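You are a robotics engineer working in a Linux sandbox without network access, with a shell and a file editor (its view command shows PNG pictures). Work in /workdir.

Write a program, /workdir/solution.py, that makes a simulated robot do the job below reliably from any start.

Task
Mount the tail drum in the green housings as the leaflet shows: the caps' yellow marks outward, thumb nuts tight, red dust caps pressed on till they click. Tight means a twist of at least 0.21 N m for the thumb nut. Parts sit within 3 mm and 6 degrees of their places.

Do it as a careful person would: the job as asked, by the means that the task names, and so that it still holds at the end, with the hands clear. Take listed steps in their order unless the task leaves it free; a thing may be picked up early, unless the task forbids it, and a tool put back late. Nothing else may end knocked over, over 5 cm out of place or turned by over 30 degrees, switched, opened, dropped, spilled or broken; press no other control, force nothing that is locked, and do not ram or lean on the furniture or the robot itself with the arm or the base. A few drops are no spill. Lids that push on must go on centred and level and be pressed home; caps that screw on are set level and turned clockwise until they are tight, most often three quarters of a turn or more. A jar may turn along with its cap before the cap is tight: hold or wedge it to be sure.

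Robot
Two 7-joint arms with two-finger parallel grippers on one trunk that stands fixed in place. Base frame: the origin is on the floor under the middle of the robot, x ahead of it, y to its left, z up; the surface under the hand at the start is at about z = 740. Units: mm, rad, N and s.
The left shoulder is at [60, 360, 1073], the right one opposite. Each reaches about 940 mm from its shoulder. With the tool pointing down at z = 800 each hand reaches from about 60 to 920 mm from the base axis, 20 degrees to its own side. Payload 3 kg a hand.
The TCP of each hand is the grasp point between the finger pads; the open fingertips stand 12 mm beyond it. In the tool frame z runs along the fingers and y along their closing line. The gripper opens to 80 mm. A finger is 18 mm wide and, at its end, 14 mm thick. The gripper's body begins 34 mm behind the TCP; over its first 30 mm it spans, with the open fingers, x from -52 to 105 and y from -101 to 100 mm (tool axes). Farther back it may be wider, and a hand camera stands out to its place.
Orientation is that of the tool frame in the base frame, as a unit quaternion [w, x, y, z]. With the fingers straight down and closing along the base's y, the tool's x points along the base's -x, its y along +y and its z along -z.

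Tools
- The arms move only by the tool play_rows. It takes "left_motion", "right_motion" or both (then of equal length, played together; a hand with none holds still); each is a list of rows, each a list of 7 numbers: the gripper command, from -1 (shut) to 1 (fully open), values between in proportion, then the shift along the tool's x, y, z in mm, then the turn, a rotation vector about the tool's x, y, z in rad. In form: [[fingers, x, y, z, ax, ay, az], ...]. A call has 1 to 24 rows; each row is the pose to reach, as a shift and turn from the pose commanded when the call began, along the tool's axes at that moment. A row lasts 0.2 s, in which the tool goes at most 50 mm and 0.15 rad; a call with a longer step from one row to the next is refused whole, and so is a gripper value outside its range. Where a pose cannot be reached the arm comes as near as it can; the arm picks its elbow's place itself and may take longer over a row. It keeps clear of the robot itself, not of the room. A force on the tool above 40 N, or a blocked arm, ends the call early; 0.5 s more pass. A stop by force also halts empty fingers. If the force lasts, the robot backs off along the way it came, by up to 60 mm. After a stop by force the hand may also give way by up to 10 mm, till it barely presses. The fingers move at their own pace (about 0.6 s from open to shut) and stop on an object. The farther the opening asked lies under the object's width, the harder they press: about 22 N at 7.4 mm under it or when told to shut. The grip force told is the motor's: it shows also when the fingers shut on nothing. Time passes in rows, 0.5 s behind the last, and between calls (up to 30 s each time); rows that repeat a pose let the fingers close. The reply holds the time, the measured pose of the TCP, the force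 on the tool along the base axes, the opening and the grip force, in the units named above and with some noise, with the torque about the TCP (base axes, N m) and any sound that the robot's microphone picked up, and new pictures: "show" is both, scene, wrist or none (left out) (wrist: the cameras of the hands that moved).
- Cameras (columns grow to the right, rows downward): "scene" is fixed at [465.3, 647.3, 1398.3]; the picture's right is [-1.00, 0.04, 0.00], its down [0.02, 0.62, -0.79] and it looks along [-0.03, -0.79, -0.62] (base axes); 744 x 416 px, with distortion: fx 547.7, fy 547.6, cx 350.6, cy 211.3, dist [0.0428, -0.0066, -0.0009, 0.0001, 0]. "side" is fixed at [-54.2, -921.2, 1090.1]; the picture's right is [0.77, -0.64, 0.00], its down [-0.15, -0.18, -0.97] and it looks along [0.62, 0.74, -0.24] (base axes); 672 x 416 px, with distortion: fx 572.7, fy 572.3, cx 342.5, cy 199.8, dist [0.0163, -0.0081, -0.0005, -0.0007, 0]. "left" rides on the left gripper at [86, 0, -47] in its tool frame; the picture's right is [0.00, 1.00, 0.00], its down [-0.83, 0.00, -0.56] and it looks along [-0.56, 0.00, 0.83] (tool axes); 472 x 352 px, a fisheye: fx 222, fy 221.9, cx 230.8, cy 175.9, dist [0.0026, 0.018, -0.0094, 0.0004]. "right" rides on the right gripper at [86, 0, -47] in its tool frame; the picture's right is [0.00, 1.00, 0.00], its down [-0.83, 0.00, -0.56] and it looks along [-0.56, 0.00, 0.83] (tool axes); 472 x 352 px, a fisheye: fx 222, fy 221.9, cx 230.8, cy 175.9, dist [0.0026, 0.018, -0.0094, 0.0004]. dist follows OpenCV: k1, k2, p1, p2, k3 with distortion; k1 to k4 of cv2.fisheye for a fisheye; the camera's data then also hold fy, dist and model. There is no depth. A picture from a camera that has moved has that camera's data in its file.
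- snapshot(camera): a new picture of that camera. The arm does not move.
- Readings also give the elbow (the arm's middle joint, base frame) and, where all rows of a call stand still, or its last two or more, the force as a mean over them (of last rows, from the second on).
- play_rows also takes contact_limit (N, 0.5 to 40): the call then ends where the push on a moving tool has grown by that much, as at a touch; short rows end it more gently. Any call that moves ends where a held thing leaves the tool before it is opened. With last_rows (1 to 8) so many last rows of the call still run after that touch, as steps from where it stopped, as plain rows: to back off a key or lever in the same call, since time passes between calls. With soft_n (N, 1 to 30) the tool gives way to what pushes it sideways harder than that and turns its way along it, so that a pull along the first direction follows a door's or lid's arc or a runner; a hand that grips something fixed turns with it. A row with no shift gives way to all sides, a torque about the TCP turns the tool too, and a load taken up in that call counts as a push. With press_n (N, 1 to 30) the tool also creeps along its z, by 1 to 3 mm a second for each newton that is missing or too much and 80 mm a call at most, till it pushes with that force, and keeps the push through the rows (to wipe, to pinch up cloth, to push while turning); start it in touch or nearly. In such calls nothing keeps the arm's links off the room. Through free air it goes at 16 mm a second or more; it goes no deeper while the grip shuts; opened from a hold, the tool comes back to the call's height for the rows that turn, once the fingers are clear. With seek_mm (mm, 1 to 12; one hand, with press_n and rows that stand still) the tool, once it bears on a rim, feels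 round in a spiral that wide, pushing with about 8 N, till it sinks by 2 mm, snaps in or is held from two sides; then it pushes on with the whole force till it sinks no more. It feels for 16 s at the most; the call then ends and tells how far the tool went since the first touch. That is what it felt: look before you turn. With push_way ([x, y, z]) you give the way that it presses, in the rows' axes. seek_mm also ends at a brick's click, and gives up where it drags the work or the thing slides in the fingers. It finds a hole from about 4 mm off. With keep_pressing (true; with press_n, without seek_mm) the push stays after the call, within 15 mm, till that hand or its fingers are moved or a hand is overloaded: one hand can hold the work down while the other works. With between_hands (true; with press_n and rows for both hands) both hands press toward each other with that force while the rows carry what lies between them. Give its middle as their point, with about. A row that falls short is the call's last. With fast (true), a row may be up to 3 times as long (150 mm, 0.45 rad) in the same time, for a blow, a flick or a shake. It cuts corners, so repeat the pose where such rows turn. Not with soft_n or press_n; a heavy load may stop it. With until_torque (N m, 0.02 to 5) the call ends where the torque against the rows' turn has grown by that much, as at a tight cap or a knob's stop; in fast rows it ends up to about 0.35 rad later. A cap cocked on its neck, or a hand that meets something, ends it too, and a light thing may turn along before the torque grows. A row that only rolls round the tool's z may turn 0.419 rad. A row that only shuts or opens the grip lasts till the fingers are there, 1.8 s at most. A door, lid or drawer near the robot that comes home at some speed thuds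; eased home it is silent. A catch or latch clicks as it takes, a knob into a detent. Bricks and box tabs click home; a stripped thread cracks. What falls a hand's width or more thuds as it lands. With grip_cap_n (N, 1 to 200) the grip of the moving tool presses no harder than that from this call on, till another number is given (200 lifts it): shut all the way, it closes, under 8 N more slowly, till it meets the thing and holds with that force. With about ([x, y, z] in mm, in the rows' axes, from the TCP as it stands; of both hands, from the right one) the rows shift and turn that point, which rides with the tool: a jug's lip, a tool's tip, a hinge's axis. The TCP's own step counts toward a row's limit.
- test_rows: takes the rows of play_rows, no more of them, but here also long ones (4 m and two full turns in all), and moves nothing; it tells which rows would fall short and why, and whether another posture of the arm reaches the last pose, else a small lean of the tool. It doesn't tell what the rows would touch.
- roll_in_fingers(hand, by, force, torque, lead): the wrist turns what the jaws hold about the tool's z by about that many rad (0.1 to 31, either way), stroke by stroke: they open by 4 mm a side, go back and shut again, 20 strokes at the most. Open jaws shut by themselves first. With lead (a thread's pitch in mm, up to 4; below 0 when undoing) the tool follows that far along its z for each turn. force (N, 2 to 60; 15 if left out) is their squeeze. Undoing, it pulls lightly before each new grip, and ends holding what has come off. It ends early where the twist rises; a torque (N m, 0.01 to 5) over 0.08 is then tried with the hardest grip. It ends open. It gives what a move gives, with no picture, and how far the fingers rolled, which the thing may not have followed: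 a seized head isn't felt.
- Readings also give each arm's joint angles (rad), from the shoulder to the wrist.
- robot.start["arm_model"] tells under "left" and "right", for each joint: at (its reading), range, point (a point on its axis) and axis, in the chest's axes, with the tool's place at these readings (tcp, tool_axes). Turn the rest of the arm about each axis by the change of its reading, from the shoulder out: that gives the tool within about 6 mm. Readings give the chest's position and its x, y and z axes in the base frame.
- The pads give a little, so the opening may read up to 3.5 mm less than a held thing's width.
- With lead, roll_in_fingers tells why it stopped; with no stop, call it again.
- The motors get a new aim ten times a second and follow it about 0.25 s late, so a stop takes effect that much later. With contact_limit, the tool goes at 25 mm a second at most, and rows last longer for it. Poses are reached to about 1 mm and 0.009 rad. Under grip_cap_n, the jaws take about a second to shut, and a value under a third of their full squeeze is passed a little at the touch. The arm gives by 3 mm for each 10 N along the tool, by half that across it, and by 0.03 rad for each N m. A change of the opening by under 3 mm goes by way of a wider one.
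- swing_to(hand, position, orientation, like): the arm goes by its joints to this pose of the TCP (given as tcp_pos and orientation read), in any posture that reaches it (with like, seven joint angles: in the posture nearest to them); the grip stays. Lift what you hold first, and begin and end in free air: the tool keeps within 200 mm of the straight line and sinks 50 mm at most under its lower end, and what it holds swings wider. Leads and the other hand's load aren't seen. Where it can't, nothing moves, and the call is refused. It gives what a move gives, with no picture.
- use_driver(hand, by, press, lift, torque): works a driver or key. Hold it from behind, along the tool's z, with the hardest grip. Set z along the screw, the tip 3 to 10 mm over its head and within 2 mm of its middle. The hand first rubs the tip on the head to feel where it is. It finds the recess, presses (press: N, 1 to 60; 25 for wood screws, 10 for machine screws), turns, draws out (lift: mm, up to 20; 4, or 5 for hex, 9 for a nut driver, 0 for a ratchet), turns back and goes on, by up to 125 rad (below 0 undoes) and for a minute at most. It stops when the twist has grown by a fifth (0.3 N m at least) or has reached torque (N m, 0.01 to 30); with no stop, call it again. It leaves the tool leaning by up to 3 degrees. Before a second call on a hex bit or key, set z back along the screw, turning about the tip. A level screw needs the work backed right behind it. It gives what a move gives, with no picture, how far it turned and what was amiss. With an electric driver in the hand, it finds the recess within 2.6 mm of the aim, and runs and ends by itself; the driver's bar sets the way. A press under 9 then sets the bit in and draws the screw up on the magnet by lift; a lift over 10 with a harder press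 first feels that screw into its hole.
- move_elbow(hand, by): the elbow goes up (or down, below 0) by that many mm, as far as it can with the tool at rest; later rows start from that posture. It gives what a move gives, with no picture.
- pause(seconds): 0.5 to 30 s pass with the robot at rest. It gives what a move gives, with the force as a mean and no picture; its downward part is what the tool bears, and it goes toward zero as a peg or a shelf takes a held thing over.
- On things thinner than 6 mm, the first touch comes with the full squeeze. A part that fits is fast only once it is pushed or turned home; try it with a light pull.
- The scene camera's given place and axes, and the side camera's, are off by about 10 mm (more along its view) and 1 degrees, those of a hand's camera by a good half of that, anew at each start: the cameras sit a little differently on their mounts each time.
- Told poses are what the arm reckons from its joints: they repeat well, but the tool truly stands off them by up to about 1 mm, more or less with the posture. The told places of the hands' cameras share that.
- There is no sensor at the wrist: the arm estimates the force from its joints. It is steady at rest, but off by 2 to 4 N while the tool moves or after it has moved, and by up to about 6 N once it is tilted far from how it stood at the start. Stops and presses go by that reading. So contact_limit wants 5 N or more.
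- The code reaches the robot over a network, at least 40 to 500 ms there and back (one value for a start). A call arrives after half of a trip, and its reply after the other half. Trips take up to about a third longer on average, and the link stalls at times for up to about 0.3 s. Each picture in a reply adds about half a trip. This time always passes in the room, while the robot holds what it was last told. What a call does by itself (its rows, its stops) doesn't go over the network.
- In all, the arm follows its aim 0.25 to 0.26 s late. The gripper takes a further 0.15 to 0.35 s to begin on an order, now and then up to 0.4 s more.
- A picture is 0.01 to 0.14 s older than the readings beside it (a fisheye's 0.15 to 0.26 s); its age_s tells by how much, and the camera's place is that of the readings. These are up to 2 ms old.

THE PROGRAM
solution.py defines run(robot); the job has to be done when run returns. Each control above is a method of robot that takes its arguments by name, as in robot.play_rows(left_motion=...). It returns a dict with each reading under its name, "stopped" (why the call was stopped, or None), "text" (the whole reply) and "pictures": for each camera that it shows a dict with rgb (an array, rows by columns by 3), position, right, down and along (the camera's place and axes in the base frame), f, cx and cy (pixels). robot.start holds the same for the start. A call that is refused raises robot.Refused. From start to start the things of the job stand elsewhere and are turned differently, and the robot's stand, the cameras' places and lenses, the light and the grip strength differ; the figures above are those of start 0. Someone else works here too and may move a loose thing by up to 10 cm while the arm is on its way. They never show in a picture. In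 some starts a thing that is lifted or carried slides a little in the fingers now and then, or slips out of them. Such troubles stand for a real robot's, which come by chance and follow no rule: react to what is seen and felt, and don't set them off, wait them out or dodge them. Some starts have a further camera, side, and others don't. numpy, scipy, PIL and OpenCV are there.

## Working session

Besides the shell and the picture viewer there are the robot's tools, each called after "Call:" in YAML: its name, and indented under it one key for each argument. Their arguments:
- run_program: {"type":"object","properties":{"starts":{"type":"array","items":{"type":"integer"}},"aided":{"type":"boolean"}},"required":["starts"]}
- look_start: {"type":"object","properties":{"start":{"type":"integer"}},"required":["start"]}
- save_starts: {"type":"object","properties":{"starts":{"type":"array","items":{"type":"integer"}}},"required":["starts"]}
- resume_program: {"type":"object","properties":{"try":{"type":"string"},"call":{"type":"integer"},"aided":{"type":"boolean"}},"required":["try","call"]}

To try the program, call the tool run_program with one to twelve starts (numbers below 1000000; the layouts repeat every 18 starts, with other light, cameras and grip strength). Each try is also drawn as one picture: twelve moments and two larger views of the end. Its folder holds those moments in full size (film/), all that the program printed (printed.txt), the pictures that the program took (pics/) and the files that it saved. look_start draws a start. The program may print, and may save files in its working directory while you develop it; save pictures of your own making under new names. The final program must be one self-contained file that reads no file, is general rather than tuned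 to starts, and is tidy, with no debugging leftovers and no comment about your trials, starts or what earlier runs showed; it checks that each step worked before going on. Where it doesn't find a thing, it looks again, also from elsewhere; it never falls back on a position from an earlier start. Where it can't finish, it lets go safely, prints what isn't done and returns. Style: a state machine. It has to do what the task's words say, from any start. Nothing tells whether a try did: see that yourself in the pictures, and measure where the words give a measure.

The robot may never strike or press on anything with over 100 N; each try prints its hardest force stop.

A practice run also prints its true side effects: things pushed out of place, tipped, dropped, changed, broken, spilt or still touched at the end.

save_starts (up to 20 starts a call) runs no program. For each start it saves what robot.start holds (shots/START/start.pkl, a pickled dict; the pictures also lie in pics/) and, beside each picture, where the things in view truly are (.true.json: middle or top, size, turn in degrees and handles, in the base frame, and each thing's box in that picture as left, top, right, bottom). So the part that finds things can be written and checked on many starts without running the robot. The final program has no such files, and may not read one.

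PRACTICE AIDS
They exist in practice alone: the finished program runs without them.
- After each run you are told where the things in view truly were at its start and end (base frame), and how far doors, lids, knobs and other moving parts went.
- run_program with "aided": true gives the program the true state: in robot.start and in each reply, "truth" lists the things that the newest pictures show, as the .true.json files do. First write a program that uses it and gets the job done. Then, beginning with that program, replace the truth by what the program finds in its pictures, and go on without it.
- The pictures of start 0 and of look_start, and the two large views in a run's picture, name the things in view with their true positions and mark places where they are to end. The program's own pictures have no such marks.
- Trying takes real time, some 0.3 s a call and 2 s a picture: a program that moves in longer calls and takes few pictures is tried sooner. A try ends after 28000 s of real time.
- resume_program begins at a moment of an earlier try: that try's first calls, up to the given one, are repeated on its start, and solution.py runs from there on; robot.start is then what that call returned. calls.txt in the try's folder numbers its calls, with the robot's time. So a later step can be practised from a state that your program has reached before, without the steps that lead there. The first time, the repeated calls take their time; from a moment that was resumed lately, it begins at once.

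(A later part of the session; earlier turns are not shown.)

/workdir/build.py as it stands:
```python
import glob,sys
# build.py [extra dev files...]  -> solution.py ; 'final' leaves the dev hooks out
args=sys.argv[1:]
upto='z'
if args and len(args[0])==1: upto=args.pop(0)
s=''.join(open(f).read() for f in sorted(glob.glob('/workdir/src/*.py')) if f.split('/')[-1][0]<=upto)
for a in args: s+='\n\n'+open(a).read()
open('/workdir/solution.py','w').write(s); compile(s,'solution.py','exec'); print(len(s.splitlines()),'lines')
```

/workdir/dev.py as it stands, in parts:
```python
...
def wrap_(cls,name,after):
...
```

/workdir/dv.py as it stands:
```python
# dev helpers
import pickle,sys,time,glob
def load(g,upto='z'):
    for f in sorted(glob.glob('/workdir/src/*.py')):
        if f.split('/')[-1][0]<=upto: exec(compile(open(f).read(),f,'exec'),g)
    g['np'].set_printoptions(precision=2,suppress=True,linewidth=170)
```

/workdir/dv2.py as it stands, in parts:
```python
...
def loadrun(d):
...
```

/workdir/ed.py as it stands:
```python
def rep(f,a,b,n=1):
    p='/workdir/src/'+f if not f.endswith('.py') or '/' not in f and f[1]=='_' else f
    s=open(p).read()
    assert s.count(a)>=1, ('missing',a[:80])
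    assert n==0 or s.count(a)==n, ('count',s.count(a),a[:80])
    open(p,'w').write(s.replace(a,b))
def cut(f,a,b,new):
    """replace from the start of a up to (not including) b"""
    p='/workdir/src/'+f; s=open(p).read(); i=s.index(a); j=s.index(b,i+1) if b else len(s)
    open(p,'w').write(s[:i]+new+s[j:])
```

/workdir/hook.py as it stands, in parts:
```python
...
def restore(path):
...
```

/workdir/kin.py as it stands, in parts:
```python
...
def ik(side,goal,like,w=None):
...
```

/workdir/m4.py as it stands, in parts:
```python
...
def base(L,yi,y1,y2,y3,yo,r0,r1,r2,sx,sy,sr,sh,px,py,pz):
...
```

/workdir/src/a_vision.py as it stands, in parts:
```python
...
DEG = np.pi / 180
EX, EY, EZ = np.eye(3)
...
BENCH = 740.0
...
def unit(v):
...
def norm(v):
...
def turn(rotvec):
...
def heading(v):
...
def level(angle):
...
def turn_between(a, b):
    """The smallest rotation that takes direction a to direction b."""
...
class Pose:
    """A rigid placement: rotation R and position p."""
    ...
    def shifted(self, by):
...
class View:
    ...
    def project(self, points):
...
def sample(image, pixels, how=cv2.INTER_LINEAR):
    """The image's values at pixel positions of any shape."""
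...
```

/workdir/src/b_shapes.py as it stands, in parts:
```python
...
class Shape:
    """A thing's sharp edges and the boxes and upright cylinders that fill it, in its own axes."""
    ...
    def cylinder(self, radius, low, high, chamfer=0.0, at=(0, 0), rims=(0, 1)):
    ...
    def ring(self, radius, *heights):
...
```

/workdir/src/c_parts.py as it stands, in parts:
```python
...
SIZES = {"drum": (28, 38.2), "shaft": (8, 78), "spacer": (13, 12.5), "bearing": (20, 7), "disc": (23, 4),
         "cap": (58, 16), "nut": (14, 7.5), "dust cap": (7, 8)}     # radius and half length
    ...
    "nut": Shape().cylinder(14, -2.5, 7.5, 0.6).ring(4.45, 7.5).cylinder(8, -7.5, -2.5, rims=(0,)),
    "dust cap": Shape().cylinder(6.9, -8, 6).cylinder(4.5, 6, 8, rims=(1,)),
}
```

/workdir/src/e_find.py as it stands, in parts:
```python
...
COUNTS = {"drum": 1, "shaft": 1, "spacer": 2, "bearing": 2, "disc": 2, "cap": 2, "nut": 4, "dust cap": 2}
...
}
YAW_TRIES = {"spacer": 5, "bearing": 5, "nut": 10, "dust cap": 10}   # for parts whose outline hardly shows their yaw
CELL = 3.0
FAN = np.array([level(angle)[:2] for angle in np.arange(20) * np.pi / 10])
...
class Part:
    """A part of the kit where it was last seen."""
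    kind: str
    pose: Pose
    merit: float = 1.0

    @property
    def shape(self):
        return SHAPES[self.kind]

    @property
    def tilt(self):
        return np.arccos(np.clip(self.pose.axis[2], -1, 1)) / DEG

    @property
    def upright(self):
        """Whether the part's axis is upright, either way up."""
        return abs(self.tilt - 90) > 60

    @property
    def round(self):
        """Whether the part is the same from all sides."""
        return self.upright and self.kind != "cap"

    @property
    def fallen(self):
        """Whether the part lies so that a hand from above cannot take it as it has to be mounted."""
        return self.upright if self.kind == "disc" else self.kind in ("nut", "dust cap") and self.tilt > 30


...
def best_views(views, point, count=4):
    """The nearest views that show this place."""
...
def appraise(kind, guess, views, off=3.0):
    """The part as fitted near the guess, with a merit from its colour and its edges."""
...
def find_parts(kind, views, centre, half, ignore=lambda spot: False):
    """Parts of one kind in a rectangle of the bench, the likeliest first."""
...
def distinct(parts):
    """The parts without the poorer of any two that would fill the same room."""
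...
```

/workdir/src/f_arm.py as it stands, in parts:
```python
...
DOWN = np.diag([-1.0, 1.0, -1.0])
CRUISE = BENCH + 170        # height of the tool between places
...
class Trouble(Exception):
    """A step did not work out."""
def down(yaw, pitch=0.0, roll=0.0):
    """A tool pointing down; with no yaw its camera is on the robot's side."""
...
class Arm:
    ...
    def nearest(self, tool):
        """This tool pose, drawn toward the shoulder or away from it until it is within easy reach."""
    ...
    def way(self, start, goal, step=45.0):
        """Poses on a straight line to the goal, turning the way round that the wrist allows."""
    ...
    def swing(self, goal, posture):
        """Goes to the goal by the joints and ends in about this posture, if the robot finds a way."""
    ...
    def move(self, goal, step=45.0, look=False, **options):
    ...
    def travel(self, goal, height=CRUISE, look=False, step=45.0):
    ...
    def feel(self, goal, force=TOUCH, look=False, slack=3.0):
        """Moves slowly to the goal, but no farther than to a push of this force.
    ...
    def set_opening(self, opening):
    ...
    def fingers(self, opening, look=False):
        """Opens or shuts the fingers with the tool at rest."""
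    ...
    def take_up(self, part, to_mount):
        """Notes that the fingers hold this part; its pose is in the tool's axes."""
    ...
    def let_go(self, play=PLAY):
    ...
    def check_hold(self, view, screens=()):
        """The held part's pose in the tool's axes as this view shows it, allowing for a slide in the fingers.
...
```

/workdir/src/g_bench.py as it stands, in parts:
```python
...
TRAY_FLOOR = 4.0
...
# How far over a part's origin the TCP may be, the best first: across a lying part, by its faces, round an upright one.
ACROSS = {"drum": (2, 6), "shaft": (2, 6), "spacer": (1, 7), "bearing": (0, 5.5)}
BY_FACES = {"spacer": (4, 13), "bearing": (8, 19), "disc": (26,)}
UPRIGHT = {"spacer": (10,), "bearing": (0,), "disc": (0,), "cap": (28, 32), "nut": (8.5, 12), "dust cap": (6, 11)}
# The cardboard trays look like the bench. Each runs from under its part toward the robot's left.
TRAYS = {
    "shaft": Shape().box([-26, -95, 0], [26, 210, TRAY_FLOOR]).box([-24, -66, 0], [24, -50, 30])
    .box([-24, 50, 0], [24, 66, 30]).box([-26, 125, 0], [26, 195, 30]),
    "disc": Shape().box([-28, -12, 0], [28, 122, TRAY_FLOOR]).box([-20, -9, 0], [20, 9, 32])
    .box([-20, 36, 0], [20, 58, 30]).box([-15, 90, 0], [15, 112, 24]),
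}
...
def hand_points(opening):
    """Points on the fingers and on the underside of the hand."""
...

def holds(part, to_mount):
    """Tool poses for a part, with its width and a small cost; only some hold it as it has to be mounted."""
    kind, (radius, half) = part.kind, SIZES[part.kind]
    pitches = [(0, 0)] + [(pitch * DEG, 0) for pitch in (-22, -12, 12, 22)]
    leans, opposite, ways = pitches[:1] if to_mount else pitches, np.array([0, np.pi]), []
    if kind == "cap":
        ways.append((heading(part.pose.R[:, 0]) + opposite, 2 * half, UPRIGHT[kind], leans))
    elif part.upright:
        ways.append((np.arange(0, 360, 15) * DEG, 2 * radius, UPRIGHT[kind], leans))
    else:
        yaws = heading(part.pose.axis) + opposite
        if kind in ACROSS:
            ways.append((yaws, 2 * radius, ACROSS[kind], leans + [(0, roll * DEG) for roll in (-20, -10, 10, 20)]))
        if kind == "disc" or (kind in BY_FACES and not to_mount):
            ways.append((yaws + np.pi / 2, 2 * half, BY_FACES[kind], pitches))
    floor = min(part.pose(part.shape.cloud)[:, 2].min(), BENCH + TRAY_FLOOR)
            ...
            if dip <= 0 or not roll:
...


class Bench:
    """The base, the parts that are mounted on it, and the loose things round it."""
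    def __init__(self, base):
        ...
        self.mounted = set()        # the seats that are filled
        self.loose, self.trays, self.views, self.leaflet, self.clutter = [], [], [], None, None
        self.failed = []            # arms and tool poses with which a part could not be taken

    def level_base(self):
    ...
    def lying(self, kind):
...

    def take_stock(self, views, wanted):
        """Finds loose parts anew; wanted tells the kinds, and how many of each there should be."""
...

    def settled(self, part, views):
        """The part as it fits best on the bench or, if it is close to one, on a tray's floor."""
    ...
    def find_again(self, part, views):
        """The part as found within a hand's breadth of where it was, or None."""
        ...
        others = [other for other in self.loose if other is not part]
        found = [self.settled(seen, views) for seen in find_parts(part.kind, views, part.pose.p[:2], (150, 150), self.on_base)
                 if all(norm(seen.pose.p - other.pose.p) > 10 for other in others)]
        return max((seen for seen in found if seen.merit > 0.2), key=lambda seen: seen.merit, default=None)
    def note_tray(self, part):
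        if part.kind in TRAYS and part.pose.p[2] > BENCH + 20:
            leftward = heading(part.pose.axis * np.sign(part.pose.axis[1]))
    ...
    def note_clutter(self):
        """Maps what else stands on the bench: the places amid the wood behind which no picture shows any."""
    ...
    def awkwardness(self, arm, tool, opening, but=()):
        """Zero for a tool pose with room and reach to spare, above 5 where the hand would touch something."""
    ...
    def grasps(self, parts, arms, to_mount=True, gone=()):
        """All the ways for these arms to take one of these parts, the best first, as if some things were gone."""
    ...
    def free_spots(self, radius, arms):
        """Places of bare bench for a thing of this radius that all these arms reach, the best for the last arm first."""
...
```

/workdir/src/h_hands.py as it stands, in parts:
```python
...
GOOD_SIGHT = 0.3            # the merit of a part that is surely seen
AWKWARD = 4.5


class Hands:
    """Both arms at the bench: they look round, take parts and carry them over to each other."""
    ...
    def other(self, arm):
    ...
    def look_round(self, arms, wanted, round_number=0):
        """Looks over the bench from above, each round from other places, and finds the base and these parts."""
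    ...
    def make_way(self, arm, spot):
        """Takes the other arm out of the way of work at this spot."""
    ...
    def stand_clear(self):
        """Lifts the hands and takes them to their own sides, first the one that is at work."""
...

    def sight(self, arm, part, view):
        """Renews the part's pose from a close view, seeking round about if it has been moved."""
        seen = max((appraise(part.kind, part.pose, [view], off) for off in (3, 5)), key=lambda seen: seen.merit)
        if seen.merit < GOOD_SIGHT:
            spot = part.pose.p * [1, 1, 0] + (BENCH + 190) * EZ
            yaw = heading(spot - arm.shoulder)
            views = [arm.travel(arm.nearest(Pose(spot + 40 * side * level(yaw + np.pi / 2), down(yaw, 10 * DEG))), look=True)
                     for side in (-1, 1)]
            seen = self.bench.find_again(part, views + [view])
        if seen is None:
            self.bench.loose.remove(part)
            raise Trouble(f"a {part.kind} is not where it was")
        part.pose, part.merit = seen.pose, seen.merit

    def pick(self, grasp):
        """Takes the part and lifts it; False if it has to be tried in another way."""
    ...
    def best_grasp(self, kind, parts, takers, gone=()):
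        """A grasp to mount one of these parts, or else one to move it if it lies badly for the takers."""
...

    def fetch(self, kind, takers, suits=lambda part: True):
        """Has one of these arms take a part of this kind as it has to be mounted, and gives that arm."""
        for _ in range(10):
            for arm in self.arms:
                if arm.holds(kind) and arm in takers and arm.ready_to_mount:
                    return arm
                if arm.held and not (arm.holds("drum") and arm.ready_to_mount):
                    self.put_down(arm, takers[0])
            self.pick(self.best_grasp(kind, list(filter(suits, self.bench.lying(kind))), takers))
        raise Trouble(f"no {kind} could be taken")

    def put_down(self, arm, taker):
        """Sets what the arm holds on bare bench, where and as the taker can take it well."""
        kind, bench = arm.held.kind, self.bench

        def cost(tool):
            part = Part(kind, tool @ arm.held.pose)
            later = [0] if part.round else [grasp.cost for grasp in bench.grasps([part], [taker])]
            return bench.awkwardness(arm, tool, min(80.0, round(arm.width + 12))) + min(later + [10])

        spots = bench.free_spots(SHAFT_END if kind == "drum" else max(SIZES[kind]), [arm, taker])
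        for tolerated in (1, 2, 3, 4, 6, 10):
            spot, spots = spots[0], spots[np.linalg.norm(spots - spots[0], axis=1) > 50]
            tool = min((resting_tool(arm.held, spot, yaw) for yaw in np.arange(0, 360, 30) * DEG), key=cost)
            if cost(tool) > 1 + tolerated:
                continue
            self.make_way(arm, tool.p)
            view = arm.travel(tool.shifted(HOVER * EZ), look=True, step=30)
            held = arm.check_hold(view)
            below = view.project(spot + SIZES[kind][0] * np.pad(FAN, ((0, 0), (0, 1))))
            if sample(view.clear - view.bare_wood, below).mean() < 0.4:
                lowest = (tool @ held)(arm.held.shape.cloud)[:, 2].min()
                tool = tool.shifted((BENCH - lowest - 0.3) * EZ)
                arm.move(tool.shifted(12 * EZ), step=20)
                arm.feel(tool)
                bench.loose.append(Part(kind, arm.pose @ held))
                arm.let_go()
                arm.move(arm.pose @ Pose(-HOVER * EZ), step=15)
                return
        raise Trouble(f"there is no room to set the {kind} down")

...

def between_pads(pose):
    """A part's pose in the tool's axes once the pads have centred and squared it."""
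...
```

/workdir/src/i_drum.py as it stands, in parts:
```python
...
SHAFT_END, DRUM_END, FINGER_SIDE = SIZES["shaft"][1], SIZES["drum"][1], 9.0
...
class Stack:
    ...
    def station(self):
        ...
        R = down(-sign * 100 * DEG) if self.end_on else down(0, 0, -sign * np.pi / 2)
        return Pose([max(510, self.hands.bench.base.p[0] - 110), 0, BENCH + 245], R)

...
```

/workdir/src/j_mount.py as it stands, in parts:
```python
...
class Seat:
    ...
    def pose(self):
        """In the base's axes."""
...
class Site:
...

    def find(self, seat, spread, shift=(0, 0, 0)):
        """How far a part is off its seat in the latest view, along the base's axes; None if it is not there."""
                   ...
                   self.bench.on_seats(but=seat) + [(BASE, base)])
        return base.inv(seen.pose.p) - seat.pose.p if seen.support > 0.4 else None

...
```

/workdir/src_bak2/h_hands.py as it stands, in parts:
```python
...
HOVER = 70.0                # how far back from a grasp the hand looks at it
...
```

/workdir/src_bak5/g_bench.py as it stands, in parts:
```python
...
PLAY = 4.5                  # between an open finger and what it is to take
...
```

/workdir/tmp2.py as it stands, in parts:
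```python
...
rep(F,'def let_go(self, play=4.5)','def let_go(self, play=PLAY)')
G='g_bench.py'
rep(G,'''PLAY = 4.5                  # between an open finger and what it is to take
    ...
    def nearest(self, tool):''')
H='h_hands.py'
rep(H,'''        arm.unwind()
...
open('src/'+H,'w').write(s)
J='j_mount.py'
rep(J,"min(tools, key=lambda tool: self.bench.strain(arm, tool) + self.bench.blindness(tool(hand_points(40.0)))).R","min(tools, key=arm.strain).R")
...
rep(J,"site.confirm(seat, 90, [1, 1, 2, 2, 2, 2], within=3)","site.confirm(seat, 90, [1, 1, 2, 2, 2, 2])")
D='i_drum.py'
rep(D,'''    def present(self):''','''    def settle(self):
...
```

```bash
cd /workdir && python - <<'EOF'
exec(open('/workdir/ed.py').read())
# --- parts
rep('c_parts.py','''Shape().cylinder(6.9, -8, 6).cylinder(4.5, 6, 8, rims=(1,)),''','''Shape().cylinder(6.9, -8, 6).ring(3.3, -8).cylinder(4.5, 6, 8, rims=(1,)),''')
rep('e_find.py','''    """A part of the kit where it was last seen."""
    kind: str
    pose: Pose
    merit: float = 1.0
''','''    """A part of the kit where it was last seen; it is in doubt if it may have come to rest in another way."""
    kind: str
    pose: Pose
    merit: float = 1.0
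    in_doubt: bool = False
''')
# --- bench
rep('g_bench.py','''ACROSS = {"drum": (2, 6), "shaft": (2, 6), "spacer": (1, 7), "bearing": (0, 5.5)}''',
'''ACROSS = {"drum": (2, 6), "shaft": (2, 6), "spacer": (1, 7), "bearing": (0, 5.5), "nut": (2,), "dust cap": (2,)}''')
rep('g_bench.py','''# The cardboard trays look''','''LEAN_BACK, LEAN_OVER = -22 * DEG, 40 * DEG      # how far a hand at the bench can lean toward its camera and away from it
# The cardboard trays look''')
cut('g_bench.py','def holds(part, to_mount):','class Bench:','''def ways_to_hold(part, to_mount):
    """Sets of yaws and of leans (pitch, roll, cost) for the tool, each with the part's width and the TCP's heights over it."""
    kind, (radius, half) = part.kind, SIZES[part.kind]
    along, opposite, all_round = heading(part.pose.axis), np.array([0, np.pi]), np.arange(0, 360, 15) * DEG
    pitches = [(pitch * DEG, 0, 2 * abs(pitch) * DEG) for pitch in (0, -22, -12, 12, 22)]
    rolls = [(0, roll * DEG, 2 * abs(roll) * DEG) for roll in (-20, -10, 10, 20)]
    leans = pitches[:1] if to_mount else pitches
    if part.fallen and to_mount:
        return
    if kind == "cap":
        yield heading(part.pose.R[:, 0]) + opposite, leans, 2 * half, UPRIGHT[kind]
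    elif part.upright:
        yield all_round, [(LEAN_BACK / 2, 0, 0), (0, 0, 1)] if part.fallen else leans, 2 * radius, UPRIGHT[kind]
    elif part.fallen:
        for yaw, pitch in ((along + np.pi, LEAN_BACK), (along, LEAN_OVER)):
            yield [yaw], [(pitch, 0, abs(pitch)), (0, 0, 4)], 2 * radius, ACROSS[kind]
    else:
        if kind in ACROSS:
            yield along + opposite, leans + rolls, 2 * radius, ACROSS[kind]
        if kind == "disc" or (kind in BY_FACES and not to_mount):
            yield along + np.pi / 2 + opposite, pitches, 2 * half, BY_FACES[kind]


def holds(part, to_mount):
    """Tool poses for a part, with its width and a small cost; only some hold it as it has to be mounted."""
    floor = min(part.pose(part.shape.cloud)[:, 2].min(), BENCH + TRAY_FLOOR)
    for yaws, leans, width, heights in ways_to_hold(part, to_mount):
        for yaw, height, (pitch, roll, cost) in itertools.product(yaws, heights, leans):
            R = down(yaw, pitch, roll)
            tool = Pose(part.pose.p - height * (R if part.kind == "disc" else down(yaw, 0, roll))[:, 2], R)
            dip = max(floor, BENCH) + 2.5 - tool(hand_points(width + 2 * PLAY))[:, 2].min()
            if dip <= 0 or not roll:
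                lifted = max(dip - 8, 0) * (not part.fallen)
                yield tool.shifted(max(dip, 0) * EZ), width, cost + 0.15 * (height - heights[0]) + lifted


''')
rep('g_bench.py','''        self.loose, self.trays, self.views, self.leaflet, self.clutter = [], [], [], None, None
''','''        self.loose, self.trays, self.views, self.leaflet, self.clutter = [], [], [], None, None
        self.first_views, self.first_parts = [], []
''')
cut('g_bench.py','    def take_stock(self','    def settled(self','''    def is_decoy(self, part):
        """Whether this likeness of a part was there at the first look without being one of the kit."""
        views = best_views(self.first_views, part.pose.p)
        if not views or any(norm(part.pose.p - pose.p) < 40 for pose in self.first_parts):
            return False
        return appraise(part.kind, part.pose, views).merit > 0.55 * part.merit

    def candidates(self, kind, views, centre, half):
        return [part for part in find_parts(kind, views, centre, half, self.on_base)
                if part.merit > 0.12 and not self.is_decoy(part)]

    def take_stock(self, views, wanted):
        """Finds loose parts anew; wanted tells the kinds, and how many of each there should be."""
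        self.views = (list(views) + self.views)[:8]
        others = [part for part in self.loose if part.kind not in wanted]
        found = distinct(others + [part for kind in wanted if wanted[kind] > 0
                                   for part in self.candidates(kind, views, self.base.p[:2] - [20, 0], (335, 500))])
        found = [part for kind in wanted for part in [part for part in found if part.kind == kind][:wanted[kind]]]
        for part in found:
            self.note_tray(part)
        found = [self.settled(part, views) for part in found]
        for part in found:
            part.in_doubt = part.fallen or bool(self.loose) and all(norm(part.pose.p - old.pose.p) > 4 for old in self.loose)
        if not self.first_views and len(found) == sum(COUNTS.values()):
            self.first_views, self.first_parts = self.views, [part.pose for part in found]
        self.loose = others + found
        self.note_clutter()

''')
rep('g_bench.py','''[self.settled(seen, views) for seen in find_parts(part.kind, views, part.pose.p[:2], (150, 150), self.on_base)
''','''[self.settled(seen, views) for seen in self.candidates(part.kind, views, part.pose.p[:2], (150, 150))
''')
rep('g_bench.py','''part.kind in TRAYS and part.pose.p[2] > BENCH + 20:''','''part.kind in TRAYS and part.pose.p[2] > BENCH + 25 and not part.upright:''')
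# --- hands
cut('h_hands.py','    def sight(self','    def pick(self','''    def sight(self, arm, part, view):
        """Renews the part's pose from a close view; it takes more looks if the part has been moved or is in doubt."""
        seen = max((appraise(part.kind, part.pose, [view], off) for off in (3, 5)), key=lambda seen: seen.merit)
        if seen.merit < GOOD_SIGHT or part.in_doubt:
            spot = part.pose.p * [1, 1, 0] + (BENCH + (190 if seen.merit < GOOD_SIGHT else 115)) * EZ
            yaw = heading(spot - arm.shoulder)
            views = [arm.travel(arm.nearest(Pose(spot + 45 * side * level(yaw + np.pi / 2), down(yaw, 10 * DEG))),
                                CRUISE - 55, look=True) for side in (-1, 1)]
            seen = self.bench.find_again(part, views + [view])
        if seen is None:
            self.bench.loose.remove(part)
            raise Trouble(f"a {part.kind} is not where it was")
        part.pose, part.merit, part.in_doubt = seen.pose, seen.merit, False

''')
cut('h_hands.py','    def fetch(self','def between_pads','''    def fetch(self, kind, takers, suits=lambda part: True):
        """Has one of these arms take a part of this kind as it has to be mounted, and gives that arm."""
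        for _ in range(12):
            for arm in self.arms:
                if arm.held and wrong_side_up(arm.held):
                    self.hand_over(arm)
            for arm in self.arms:
                if arm.holds(kind) and arm in takers and arm.ready_to_mount:
                    return arm
                if arm.held and not (arm.holds("drum") and arm.ready_to_mount):
                    self.put_down(arm, takers[0])
            self.pick(self.best_grasp(kind, list(filter(suits, self.bench.lying(kind))), takers))
        raise Trouble(f"no {kind} could be taken")

    def hand_over(self, giver):
        """Passes a flat disc or an upturned nut in the air to the other hand, which takes it from its proper side."""
        taker, kind = self.other(giver), giver.held.kind
        roll, lead, depth, width = PASSING[kind]
        self.make_way(giver, self.meeting_point())
        view = giver.travel(Pose(self.meeting_point(), down(-giver.sign * np.pi / 2, -78 * DEG)), BENCH + 235, True, 30)
        part = view.tool @ giver.check_hold(view)
        R = down(0, 0, giver.sign * roll * DEG)
        R = turn_between(R @ lead, part.axis * np.sign(part.axis @ R @ lead)) @ R
        tool = Pose(part.p - depth * R[:, 2], R)
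        taker.set_opening(width + 2 * PLAY)
        taker.travel(tool @ Pose(-1.5 * HOVER * EZ))
        taker.move(tool @ Pose(-35 * EZ), step=20)
        taker.feel(tool)
        taker.fingers(0)
        if abs(taker.width - width + 1) < 3:
            taker.take_up(Part(kind, between_pads(taker.pose.inv @ part)), kind == "disc")
            giver.let_go()
        else:
            taker.fingers(width + 2 * PLAY)
        taker.move(taker.pose @ Pose(-1.5 * HOVER * EZ), step=15)
        giver.travel(giver.home, BENCH + 235)
        if giver.held:
            raise Trouble(f"the {kind} did not pass from hand to hand")

    def meeting_point(self):
        return np.array([max(510, self.bench.base.p[0] - 110), 0, BENCH + 245])

    def put_down(self, arm, taker):
        """Sets what the arm holds on bare bench, where and as the taker can take it well."""
        kind, bench = arm.held.kind, self.bench

        def cost(tool):
            part = Part(kind, tool @ arm.held.pose)
            later = [0] if part.round or kind in STANDING else [grasp.cost for grasp in bench.grasps([part], [taker])]
            return bench.awkwardness(arm, tool, min(80.0, round(arm.width + 12))) + min(later + [10])

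        spots = bench.free_spots(SHAFT_END if kind == "drum" else max(SIZES[kind]), [arm, taker])
        for tolerated in (1, 2, 3, 4, 6, 10, 20):
            spot, spots = spots[0], spots[np.linalg.norm(spots - spots[0], axis=1) > 50]
            tool = min((resting_tool(arm.held, spot, yaw) for yaw in np.arange(0, 360, 30) * DEG), key=cost)
            if cost(tool) > 1 + tolerated:
                continue
            self.make_way(arm, tool.p)
            view = arm.travel(tool.shifted(HOVER * EZ), look=True, step=30)
            held = arm.check_hold(view)
            below = view.project(spot + SIZES[kind][0] * np.pad(FAN, ((0, 0), (0, 1))))
            if sample(view.clear - view.bare_wood, below).mean() < 0.3 + 0.1 * tolerated:
                lowest = (tool @ held)(arm.held.shape.cloud)[:, 2].min()
                tool = tool.shifted((BENCH - lowest - 0.3) * EZ)
                arm.move(tool.shifted(12 * EZ), step=20)
                arm.feel(tool)
                bench.loose.append(Part(kind, arm.pose @ held, in_doubt=kind in (*STANDING, "disc")))
                arm.let_go()
                arm.move(arm.pose @ Pose(-HOVER * EZ), step=15)
                return
        raise Trouble(f"there is no room to set the {kind} down")


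def wrong_side_up(held):
    return held.upright if held.kind == "disc" else held.kind == "nut" and held.tilt < 30


def resting_tool(held, spot, yaw):
    """The tool's pose, turned by this yaw, in which what it holds rests level on the spot.

    A nut or dust cap that was taken lying gets as near upright as the hand can lean, and rights itself when let go.
    """
    axis = DOWN @ held.pose.axis
    if held.kind in STANDING and not wrong_side_up(held):
        R = down(yaw, np.clip(np.arctan2(-axis[0], axis[2]), LEAN_BACK, LEAN_OVER))
    else:
        flat = np.sign(axis[2]) * EZ if held.upright else unit(axis * [1, 1, 0])
        R = turn(yaw * EZ) @ turn_between(axis, flat) @ DOWN
    below = (Pose(R=R) @ held.pose)(held.shape.cloud)[:, 2].min()
    return Pose(spot - R @ held.pose.p * [1, 1, 0] - below * EZ, R)


''')
rep('h_hands.py','''AWKWARD = 4.5
''','''AWKWARD = 4.5
# How a part is taken from the other hand: the tool's roll, its axis that lies along the part's, the depth, the width.
PASSING = {"disc": (30, EY, 26, 8), "nut": (100, EZ, 9, 28)}
''')
rep('e_find.py','''self.kind in ("nut", "dust cap") and self.tilt > 30''','''self.kind in STANDING and self.tilt > 30''')
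rep('e_find.py','''YAW_TRIES = {''','''STANDING = ("nut", "dust cap")
YAW_TRIES = {''')
rep('i_drum.py','''Pose([max(510, self.hands.bench.base.p[0] - 110), 0, BENCH + 245], R)''','''Pose(self.hands.meeting_point(), R)''')
rep('j_mount.py','''    def find(self, seat, spread, shift=(0, 0, 0)):''','''    def find(self, seat, spread, shift=(0, 0, 0)):''')
rep('j_mount.py','''if seen.support > 0.4 else None''','''if seen.support > (0.28 if seat.kind == "drum" else 0.4) else None''')
EOF
python build.py && cat > t1.py <<'EOF'
exec(open('/workdir/kin.py').read().split("if __name__")[0])
np.set_printoptions(suppress=True)
for x in (510,600):
  for s,side in ((1,'left'),(-1,'right')):
    G=Pose([x,0,985],down(-s*np.pi/2,-78*DEG))
    print(side,ik(side,G,[0,.2,0,2.2,s*1.0,1.2,0],[3,3,3,.1,.1,.1,.1]),ik(side,G,[0,.2,0,2.2,-s*1.0,1.2,0],[3,3,3,.1,.1,.1,.1]))
EOF
python t1.py
```

```text
2252 lines
left (array([ 0.21,  0.21,  0.2 ,  2.32,  1.77,  1.13, -2.54]), 0.0) (array([ 0.21,  0.21,  0.2 ,  2.32,  1.77,  1.13, -2.54]), 0.0)
right (array([ 0.21,  0.21,  0.2 ,  2.32,  1.77,  1.13, -2.54]), 0.0) (array([ 0.21,  0.21,  0.2 ,  2.32,  1.77,  1.13, -2.54]), 0.0)
left (array([ 0.19,  0.41,  0.16,  2.03,  1.66,  1.14, -2.43]), 0.0) (array([ 0.19,  0.41,  0.16,  2.03,  1.66,  1.14, -2.43]), 0.0)
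right (array([ 0.19,  0.41,  0.16,  2.03,  1.66,  1.14, -2.43]), 0.0) (array([ 0.19,  0.41,  0.16,  2.03,  1.66,  1.14, -2.43]), 0.0)
```

```bash
cd /workdir && cat td2.py; cat > t2.py <<'EOF'
# survey views of logged runs -> stock
from dv import *; load(globals()); exec(open('/workdir/dv2.py').read())
import re as _re
for d in sorted(glob.glob('/workdir/runs/'+sys.argv[1])):
    L,V=loadrun(d); N=[n for n in L['notes'] if n[0]=='base' and len(n[1])>2]
    idx=sys.argv[2]
    if idx=='first':
        n=[n for n in N if min(n[1])>=17][0]; k=18 if max(n[1])<26 else 20; W=V[k:k+8]
    else: n=N[-1]; W=V[-8:]
    B=Bench(Pose(*n[3])); t=time.time()
    B.take_stock(W,COUNTS)
    print(d[-11:],'%.0fs'%(time.time()-t),len(B.loose),' '.join('%s(%d,%d,%d|%d,%d)%.2f'%(p.kind,*p.pose.p,p.tilt,heading(p.pose.axis)/DEG,p.merit) for p in B.loose if idx!='first' and p.kind in('disc','nut','dust cap','bearing') or p.fallen or p.merit<.35 or p.kind=='disc' and p.pose.p[2]<775))
EOF
(python t2.py '026*' first > v/ts1.txt &  python t2.py '027*' first > v/ts2.txt; wait); cat v/ts1.txt v/ts2.txt; python t2.py '043*' last
```

```text
from dv import *; load(globals()); exec(open('dv2.py').read())
print(len(HAND_BODY))
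for i in eval(sys.argv[1]):
    V,T=dataset(i); t=time.time()
    b=Bench(find_base(V).pose); b.take_stock(V,COUNTS); out=[]
    for k,q in T:
        ps=b.lying(k); p=min(ps,key=lambda p:norm(q.p-p.pose.p)) if ps else None
        if p is None or norm(q.p-p.pose.p)>3.5 or p.merit<0.35: out.append('%s %s %s'%(k,q.p.round(),p and ((p.pose.p-q.p).round(1),round(p.merit,2))))
    print(i,len(b.loose),out,'%.0fs'%(time.time()-t),flush=True)
026_start19 19s 16 
026_start20 19s 16 
026_start21 20s 16 bearing(472,336,751|0,6)0.31 dust cap(755,-195,747|0,-123)0.21
026_start24 19s 16 
026_start26 18s 16 
026_start29 19s 16 
026_start30 19s 16 
026_start31 20s 16 
026_start33 21s 16 
026_start35 21s 16 
027_start36 19s 16 cap(701,-443,740|0,-119)0.35
027_start40 19s 16 cap(626,186,739|0,19)0.35
027_start41 19s 16 
027_start42 19s 16 
027_start43 18s 16 
027_start45 18s 16 
027_start46 18s 16 
027_start47 19s 16 
027_start50 19s 16 
027_start52 19s 16 
/043_start1 19s 16 bearing(829,-183,747|0,-32)0.27 bearing(781,-508,760|90,-171)0.19 disc(656,-202,762|90,85)0.59 disc(654,-196,744|0,112)0.12 nut(676,349,747|0,-38)0.76 nut(756,-271,747|0,145)0.61 nut(718,133,747|0,54)0.60 nut(783,-193,747|179,6)0.51 dust cap(572,-453,747|0,90)0.62 dust cap(771,200,747|89,128)0.37
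/043_start2 20s 16 bearing(387,44,760|90,78)0.51 bearing(480,145,750|0,55)0.35 disc(403,261,767|0,-33)0.76 disc(469,-285,743|0,-73)0.74 nut(566,-261,747|0,-68)0.72 nut(373,-260,750|40,-135)0.59 nut(714,156,747|0,-84)0.54 nut(710,-8,747|0,-130)0.53 dust cap(719,-199,747|0,-118)0.65 dust cap(589,213,747|89,-11)0.52
/043_start4 20s 14 bearing(422,138,759|90,6)0.44 bearing(561,-254,759|90,85)0.41 disc(400,-355,743|0,-108)0.70 disc(467,84,762|89,88)0.59 cap(571,124,740|0,-98)0.18 nut(619,285,747|0,13)0.72 nut(482,-155,747|0,-99)0.58 nut(445,67,747|0,-77)0.49 nut(658,-100,747|0,-121)0.39 dust cap(709,-278,748|0,-102)0.63
/043_start7 19s 16 bearing(336,274,759|89,152)0.50 bearing(492,-228,747|0,20)0.37 disc(463,-255,743|0,144)0.68 disc(483,81,762|90,119)0.60 nut(438,-473,747|0,-130)0.74 nut(560,118,747|0,40)0.64 nut(674,-114,747|0,-120)0.63 nut(575,268,747|0,-137)0.58 dust cap(376,-246,747|0,-168)0.68 dust cap(448,10,747|0,-73)0.66
```

```bash
cd /workdir && grep "^stock" runs/026_start21/printed.txt | cut -c1-400; ls runs/043_start*/ck_*; cat >> dev.py <<'EOF'

Bench.first_views=Bench.first_parts=[]
wrap_(Hands,'hand_over',lambda s,r,g: print('PASSED',s.other(g).side,s.other(g).held.kind,s.other(g).held.pose.p,s.other(g).held.pose.axis,s.other(g).width))
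EOF
cat > exp13.py <<'EOF'
def main(robot):
    H,J,state=restore(CK); B=H.bench; L=H.link
    H.look_round(H.arms,COUNTS)
    def tr(kind,p):
        r=robot.snapshot(camera='scene'); c=[t for t in r['truth'] if kind in t['name']]
        if c: t=min(c,key=lambda t:norm(np.array(t['centre'])-p)); print('   TRUE',t['name'],t['centre'],t['yaw'],t['tilt'])
    _pd=Hands.put_down
    def pd(s,a,t): _pd(s,a,t); tr(B.loose[-1].kind,B.loose[-1].pose.p)
    Hands.put_down=pd
    for kind,spot in TODO:
        p=min(B.lying(kind),key=lambda p:norm(p.pose.p[:2]-spot)); rest=[q for q in B.loose if q is not p]
        print('TODO',kind,p.pose.p,p.tilt,p.in_doubt)
        try:
            a=H.fetch(kind,H.arms,lambda q:all(q is not r for r in rest))
            v=a.move(a.pose.shifted(40*EZ),look=True); h=a.check_hold(v); print('GOT',a.side,(v.tool@h).p,(v.tool@h).axis); tr(kind,a.pose.p)
            H.put_down(a,a)
        except Trouble as e:
            print('T',e); H.stand_clear()
            for a in H.arms:
                if a.held: H.put_down(a,a)
EOF
echo "CK='$(ls /workdir/runs/043_start2/ck_*)'; TODO=[('disc',(469,-285)),('dust cap',(590,212)),('nut',(374,-262)),('disc',(404,261))]" > cfg.py; python build.py hook.py dev.py cfg.py exp13.py
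```

```text
stock [510.19  69.3  784.1 ] drum(559,419,767)0.64 shaft(318,7,767)0.57 spacer(622,291,752)0.52 spacer(733,-203,752)0.50 bearing(418,-168,759)0.48 bearing(472,336,751)0.31 disc(331,-280,779)0.66 disc(439,262,779)0.62 cap(537,-214,739)0.64 cap(514,298,739)0.58 nut(439,-236,747)0.71 nut(337,273,747)0.58 nut(640,161,747)0.56 nut(638,48,747)0.52 dust cap(460,214,747)0.63 dust cap(755,-195,747)0.21
stock [509.97  68.94 783.99] disc(330,-280,779)0.66 disc(438,262,779)0.56 cap(538,-214,739)0.64 cap(608,306,739)0.33 nut(440,-237,747)0.70 nut(337,272,747)0.61 nut(640,161,747)0.60 nut(639,48,747)0.57 dust cap(754,-195,747)0.63 dust cap(460,215,748)0.58
stock [509.73  69.23 783.95] disc(438,262,779)0.61 disc(330,-280,779)0.58 cap(538,-214,739)0.60 cap(606,306,739)0.36 nut(439,-237,747)0.72 nut(337,273,747)0.65 nut(638,48,747)0.61 nut(640,162,747)0.59 dust cap(754,-195,747)0.65 dust cap(459,214,747)0.60
stock [510.07  69.39 783.97] disc(330,-280,779)0.67 disc(438,262,779)0.56 cap(537,-214,739)0.66 cap(607,306,739)0.33 nut(439,-236,747)0.71 nut(640,161,747)0.57 nut(336,273,747)0.57 nut(638,48,747)0.55 dust cap(754,-195,747)0.65 dust cap(459,214,747)0.57
stock [510.19  69.53 783.97] disc(331,-280,779)0.65 disc(438,262,779)0.60 cap(537,-214,739)0.61 cap(607,306,739)0.34 nut(440,-236,747)0.67 nut(641,162,747)0.61 nut(337,272,747)0.56 nut(639,48,747)0.55 dust cap(754,-195,747)0.64 dust cap(460,214,748)0.61
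runs/043_start1/ck_130.pkl
runs/043_start2/ck_112.pkl
runs/043_start4/ck_140.pkl
runs/043_start7/ck_123.pkl
2415 lines
```

Call:
resume_program:
  try: "runs/043_start2"
  call: 112
  aided: true

```text
start 2: the program ran to its end; ended at 588 s after 184 calls; force stops 1, the hardest at 40 N; side effects: thumb nut was dropped, not set down; ball bearing was dropped, not set down; ball bearing was dropped, not set down; thumb nut was dropped, not set down; housing cap was dropped, not set down; spacer was dropped, not set down; picture: runs/044_start2/film.png
truly, at the start (base frame, mm): tail drum middle [602.0, 426.0, 768.0], turned -94.0 degrees; drum shaft middle [452.0, -20.0, 768.0], turned -90.0 degrees; brass spacer middle [362.0, 353.0, 753.0], turned 110.0 degrees; ball bearing middle [375.0, 90.0, 760.0], turned -135.0 degrees; end disc middle [404.0, 238.0, 780.0], turned -91.0 degrees; housing cap middle [675.0, 283.0, 763.0], turned 173.0 degrees; brass spacer middle [469.0, -327.0, 753.0], turned -144.0 degrees; ball bearing middle [367.0, 42.0, 760.0], turned 73.0 degrees; end disc middle [470.0, -250.0, 780.0], turned -83.0 degrees; housing cap middle [741.0, -217.0, 763.0], turned -38.0 degrees; dust cap middle [581.0, 214.0, 748.0], turned -158.0 degrees; thumb nut middle [716.0, 156.0, 747.0], turned 6.0 degrees; thumb nut middle [713.0, -12.0, 747.0], turned -70.0 degrees; dust cap middle [655.0, -197.0, 748.0], turned 109.0 degrees; thumb nut middle [566.0, -263.0, 747.0], turned -34.0 degrees; thumb nut middle [383.0, -283.0, 747.0], turned -109.0 degrees
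truly, at the end (base frame, mm): tail drum middle [602.0, 426.0, 768.0], turned -94.0 degrees; drum shaft middle [451.0, -19.0, 768.0], turned -90.0 degrees; brass spacer middle [464.0, 266.0, 753.0], turned 138.0 degrees; ball bearing middle [482.0, 143.0, 751.0], turned 0.0 degrees; end disc middle [605.0, -223.0, 763.0], turned 150.0 degrees; housing cap middle [675.0, 283.0, 763.0], turned 173.0 degrees; brass spacer middle [471.0, -329.0, 753.0], turned -144.0 degrees; ball bearing middle [389.0, 44.0, 760.0], turned 79.0 degrees; end disc middle [541.0, -171.0, 744.0], turned 164.0 degrees; housing cap middle [674.0, -109.0, 763.0], turned -110.0 degrees; dust cap middle [528.0, 309.0, 748.0], turned -87.0 degrees; thumb nut middle [716.0, 156.0, 747.0], turned 6.0 degrees; thumb nut middle [712.0, -11.0, 747.0], turned -71.0 degrees; dust cap middle [720.0, -202.0, 748.0], turned 92.0 degrees; thumb nut middle [568.0, -262.0, 747.0], turned -35.0 degrees; thumb nut middle [613.0, 307.0, 747.0], turned -176.0 degrees
```

```bash
cd /workdir && grep -v "^ *$" runs/044_start2/printed.txt | cut -c1-230
```

```text
stock [608.66  71.78 784.21] drum(601,426,768)0.65 shaft(450,-18,767)0.49 spacer(469,-325,752)0.55 spacer(463,266,753)0.52 bearing(387,44,759)0.51 bearing(480,145,750)0.35 disc(469,-285,743)0.75 disc(403,261,767)0.73 cap(672,-107,
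TODO disc [ 469.44 -285.86  743.75] 0.032711596726117086 True
AGAIN disc [ 469.44 -285.86  743.75] -> (array([ 469.28, -285.41,  743.65]), array([0., 0., 1.]), 0.7)
pick right disc cost 3.0 False [ 469.28 -285.41  743.65] moved [-0.16  0.45 -0.1 ] merit 0.70 w 55.0 None t282
pick right disc cost 3.0 True [ 469.44 -285.55  743.87] moved [ 0.16 -0.14  0.22] merit 0.67 w 44.0 [-0.71  0.    9.83] t296
   [133 t304] play_rows  ['right hand out of reach, approached as far as the arm can: row 4 (row 4: joint 6 at its end (1 is at the shoulder); short by 9.0 mm and 0.105 rad)']
T the right hand did not get to where it was sent
   SWING right [ 378.3 -450.6 1009.6] [-2.522, 0.925, 2.255, 2.77, -0.733, 1.185, -0.033]
   hold v14 disc SLID [-0.71  0.    9.83] firm [-0.39  1.19 -0.36] free [-1.51  1.17  0.37] ax [-2.21  0.01  0.03] 0.82
   [140 t316] play_rows stopped in row 3 (right hand): TOUCH []
FERRY put down disc [ 540.36 -170.76  744.83]
   TRUE end disc [541.0, -171.0, 744.0] 164.0 90
TODO dust cap [589.53 213.08 747.05] 89.99574461866302 True
   [145 t324] swing_to  []
   SWING right [ 540.7 -172.3  960. ] [-0.07, 0.066, 0.443, 2.304, -0.045, 0.784, -0.642]
   [155 t345] swing_to  []
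   SWING left [577.6 170.7 959.7] [0.361, 0.232, -0.014, 2.035, 0.016, 1.049, 0.065]
AGAIN dust cap [589.53 213.08 747.05] -> (array([589.82, 211.89, 746.79]), array([ 0.96, -0.26, -0.  ]), 0.58)
pick left dust cap cost 10.1 False [589.82 211.89 746.79] moved [ 0.3  -1.19 -0.27] merit 0.58 w 23.1 None t347
   [161 t355] play_rows stopped in row 14 (left hand): TOUCH []
   [163 t358] play_rows stopped in row 3 (left hand): TOUCH []
pick left dust cap cost 8.9 False [589.74 212.21 746.71] moved [-0.08  0.32 -0.08] merit 0.55 w 23.1 None t359
   [168 t366] play_rows stopped in row 9 (left hand): TOUCH []
   [170 t368] play_rows stopped in row 2 (left hand): the force on the tool passed its limit at 40 N (the readings are from after the stop) []
pick left dust cap cost 11.7 False [590.25 212.54 746.69] moved [ 0.51  0.33 -0.02] merit 0.49 w 23.1 None t370
   [176 t381] play_rows stopped in row 9 (left hand): TOUCH []
   [178 t383] play_rows stopped in row 3 (left hand): TOUCH []
pick left dust cap cost 11.5 False [590.19 212.06 746.55] moved [-0.06 -0.48 -0.13] merit 0.54 w 23.1 None t384
pick left dust cap cost 13.4 True [589.21 212.47 746.42] moved [-0.98  0.41 -0.14] merit 0.61 w 13.0 [ 4.68 -0.    9.07] t395
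   hold v29 dust cap  [ 4.68 -0.    9.07] firm [-0.64 -0.34 -0.65] free [-3.17  0.02  0.87] ax [-0.02 -0.01 -0.05] 0.61
   [190 t405] play_rows stopped in row 3 (left hand): TOUCH []
FERRY put down dust cap [575.69 308.02 751.72]
   TRUE dust cap [571.0, 299.0, 748.0] -87.0 0
AGAIN dust cap [575.69 308.02 751.72] -> (array([571.58, 299.47, 747.84]), array([-0.,  0.,  1.]), 0.6)
pick left dust cap cost 0.0 False [571.58 299.47 747.84] moved [-4.11 -8.55 -3.88] merit 0.60 w 23.1 None t419
pick left dust cap cost 0.0 True [572.   299.17 747.74] moved [ 0.42 -0.3  -0.1 ] merit 0.59 w 12.8 [0.01 0.   6.32] t431
   hold v35 dust cap  [0.01 0.   6.32] firm [-0.27 -0.16  0.09] free [-3.11  0.09  2.19] ax [0.02 0.01 0.  ] 0.75
GOT left [571.29 298.61 817.63] [0.   0.01 1.  ]
   TRUE dust cap [571.0, 299.0, 818.0] -87.0 0
   hold v36 dust cap  [0.01 0.   6.32] firm [-0.37  0.06 -0.  ] free [-3.04  0.23  2.13] ax [ 0.18 -0.    0.  ] 0.70
FERRY put down dust cap [528.91 308.14 747.98]
   TRUE dust cap [528.0, 309.0, 748.0] -87.0 0
TODO nut [ 373.19 -260.74  751.03] 40.991285637496986 True
AGAIN nut [ 373.19 -260.74  751.03] -> (array([ 372.67, -260.73,  751.01]), array([-0.44, -0.49,  0.75]), 0.6)
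pick right nut cost 4.7 False [ 372.67 -260.73  751.01] moved [-0.52  0.01 -0.02] merit 0.60 w 37.2 None t453
pick right nut cost 4.7 True [ 372.62 -261.02  751.12] moved [-0.05 -0.29  0.1 ] merit 0.63 w 27.3 [-0.02 -0.    3.65] t466
   hold v42 nut SLID [-0.02 -0.    3.65] firm [0.08 1.4  0.4 ] free [0.3  1.47 0.28] ax [-1.25  0.   -1.06] 0.66
   [235 t479] play_rows stopped in row 3 (right hand): TOUCH []
   [237 t481] play_rows stopped in row 2 (right hand): TOUCH []
FERRY put down nut [373.44 161.29 752.24]
   TRUE thumb nut [373.0, 162.0, 747.0] 138.0 0
AGAIN nut [373.44 161.29 752.24] -> (array([372.72, 162.21, 747.55]), array([ 0., -0.,  1.]), 0.53)
pick left nut cost 0.0 False [372.72 162.21 747.55] moved [-0.72  0.92 -4.69] merit 0.53 w 36.7 None t501
pick left nut cost 0.0 True [372.74 162.59 747.56] moved [0.02 0.38 0.01] merit 0.54 w 26.8 [-0.66  0.    8.17] t515
   hold v48 nut  [-0.66  0.    8.17] firm [-0.28  0.09 -0.05] free [-1.3   0.    0.59] ax [0.09 0.   0.  ] 0.66
GOT left [373.43 162.05 817.99] [-0.01  0.    1.  ]
   TRUE thumb nut [373.0, 162.0, 818.0] 138.0 0
   hold v49 nut  [-0.66  0.    8.17] firm [-0.07  0.17 -0.02] free [-0.55  0.21  0.27] ax [0.43 0.   0.  ] 0.64
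   [261 t524] play_rows stopped in row 3 (left hand): TOUCH []
FERRY put down nut [613.09 308.27 747.75]
   TRUE thumb nut [613.0, 307.0, 747.0] -176.0 0
TODO disc [403.61 261.88 767.08] 0.029187159169411416 True
AGAIN disc [403.61 261.88 767.08] -> (array([403.99, 261.11, 766.76]), array([0., 0., 1.]), 0.59)
pick left disc cost 1.2 False [403.99 261.11 766.76] moved [ 0.38 -0.76 -0.32] merit 0.59 w 54.8 None t539
pick left disc cost 1.4 True [404.55 261.35 766.97] moved [0.56 0.23 0.21] merit 0.65 w 44.7 [ 0.93  0.   -0.49] t553
   hold v55 disc  [ 0.93  0.   -0.49] firm [-0.35  0.11 -0.17] free [-2.74  0.1   1.51] ax [ 0.19  0.   -0.03] 0.86
PASSED right disc [ 0.9 -0.  26.7] [ 0.  1. -0.] 7.0
   hold v56 disc  [ 0.9 -0.  26.7] firm [0.35 0.73 0.51] free [0.43 1.   0.73] ax [ 0.01 -0.    0.04] 0.78
GOT right [ 508.76  -37.33 1122.64] [-0.    0.92  0.38]
   TRUE end disc [510.0, -39.0, 1121.0] 90.0 147
   hold v57 disc  [ 0.9 -0.  26.7] firm [0.36 0.69 0.55] free [0.39 0.97 0.78] ax [ 0.   -0.    0.02] 0.75
   [293 t584] play_rows stopped in row 3 (right hand): TOUCH []
FERRY put down disc [ 611.92 -209.12  763.65]
   TRUE end disc [605.0, -223.0, 763.0] 150.0 166
```

```bash
cd /workdir && python - <<'EOF'
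exec(open('/workdir/ed.py').read())
rep('g_bench.py','''BY_FACES = {"spacer": (4, 13), "bearing": (8, 19), "disc": (26,)}''','''BY_FACES = {"spacer": (4, 13), "bearing": (8, 19), "disc": (26,), "nut": (8, 13), "dust cap": (6,)}''')
rep('g_bench.py','''            yield [yaw], [(pitch, 0, abs(pitch)), (0, 0, 4)], 2 * radius, ACROSS[kind]
''','''            yield [yaw], [(pitch, 0, abs(pitch)), (0, 0, 4)], 2 * radius, ACROSS[kind]
            yield [yaw + np.pi / 2], [(0, 0, 5)], 2 * half, BY_FACES[kind]
''')
rep('h_hands.py','''    if held.kind in STANDING and not wrong_side_up(held):''','''    if held.kind in STANDING and abs(axis[1]) < 0.5 and not wrong_side_up(held):''')
rep('h_hands.py','''        view = giver.travel(Pose(self.meeting_point(), down(-giver.sign * np.pi / 2, -78 * DEG)), BENCH + 235, True, 30)
        part = view.tool @ giver.check_hold(view)
''','''        offer = Pose(self.meeting_point() + 30 * EZ, down(-giver.sign * np.pi / 2, -78 * DEG))
        giver.travel(Pose(offer.p + 120 * giver.sign * EY, down(-giver.sign * np.pi / 2)), step=30)
        giver.swing(offer, OFFERING_POSTURE)
        view = giver.travel(offer, look=True, step=30)
        part = view.tool @ giver.check_hold(view)
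''')
rep('h_hands.py','''        giver.travel(giver.home, BENCH + 235)
''','''        giver.travel(giver.home, offer.p[2] - 10)
''')
rep('h_hands.py','''PASSING = {''','''OFFERING_POSTURE = [0.2, 0.25, 0.2, 2.25, 1.75, 1.15, -2.5]
PASSING = {''')
s=open('src/h_hands.py').read()
a='# How a part is taken from the other hand: the tool\'s roll, its axis that lies along the part\'s, the depth, the width.\n'; b='OFFERING_POSTURE = [0.2, 0.25, 0.2, 2.25, 1.75, 1.15, -2.5]\n'
rep('h_hands.py',a+b,b+a)
EOF
echo "CK='$(ls /workdir/runs/043_start7/ck_*)'; TODO=[('disc',(463,-255)),('nut',(576,267)),('disc',(484,80))]" > cfg.py; python build.py hook.py dev.py cfg.py exp13.py
```

```text
2420 lines
```

Call:
resume_program:
  try: "runs/043_start7"
  call: 123
  aided: true

```text
start 7: the program ran to its end; ended at 471 s after 126 calls; force stops 0; side effects: spacer was dropped, not set down; thumb nut was dropped, not set down; thumb nut was dropped, not set down; housing cap was dropped, not set down; ball bearing was dropped, not set down; picture: runs/045_start7/film.png
truly, at the start (base frame, mm): tail drum middle [381.0, 14.0, 786.0], turned -97.0 degrees; drum shaft middle [362.0, -145.0, 768.0], turned -97.0 degrees; brass spacer middle [615.0, 83.0, 753.0], turned -111.0 degrees; ball bearing middle [336.0, 273.0, 760.0], turned 154.0 degrees; end disc middle [410.0, 145.0, 780.0], turned -90.0 degrees; housing cap middle [420.0, 97.0, 763.0], turned -89.0 degrees; brass spacer middle [597.0, -415.0, 753.0], turned 15.0 degrees; ball bearing middle [340.0, -362.0, 760.0], turned 81.0 degrees; end disc middle [410.0, -405.0, 780.0], turned -90.0 degrees; housing cap middle [537.0, -305.0, 763.0], turned -32.0 degrees; dust cap middle [449.0, 9.0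, 748.0], turned 111.0 degrees; thumb nut middle [562.0, 188.0, 747.0], turned 116.0 degrees; thumb nut middle [538.0, 269.0, 747.0], turned 155.0 degrees; dust cap middle [345.0, -267.0, 748.0], turned -171.0 degrees; thumb nut middle [438.0, -475.0, 747.0], turned 65.0 degrees; thumb nut middle [675.0, -117.0, 747.0], turned -10.0 degrees
truly, at the end (base frame, mm): tail drum middle [381.0, 14.0, 786.0], turned -97.0 degrees; drum shaft middle [362.0, -145.0, 768.0], turned -97.0 degrees; brass spacer middle [500.0, 61.0, 753.0], turned -157.0 degrees; ball bearing middle [336.0, 273.0, 760.0], turned 154.0 degrees; end disc middle [728.0, 145.0, 763.0], turned 31.0 degrees; housing cap middle [420.0, 97.0, 763.0], turned -89.0 degrees; brass spacer middle [596.0, -414.0, 753.0], turned 16.0 degrees; ball bearing middle [496.0, -225.0, 747.0], turned 38.0 degrees; end disc middle [490.0, 193.0, 763.0], turned 30.0 degrees; housing cap middle [544.0, -249.0, 763.0], turned -53.0 degrees; dust cap middle [449.0, 9.0, 748.0], turned 111.0 degrees; thumb nut middle [561.0, 117.0, 747.0], turned 104.0 degrees; thumb nut middle [636.0, 157.0, 747.0], turned 86.0 degrees; dust cap middle [376.0, -249.0, 748.0], turned 168.0 degrees; thumb nut middle [438.0, -475.0, 747.0], turned 65.0 degrees; thumb nut middle [675.0, -116.0, 747.0], turned -10.0 degrees
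```

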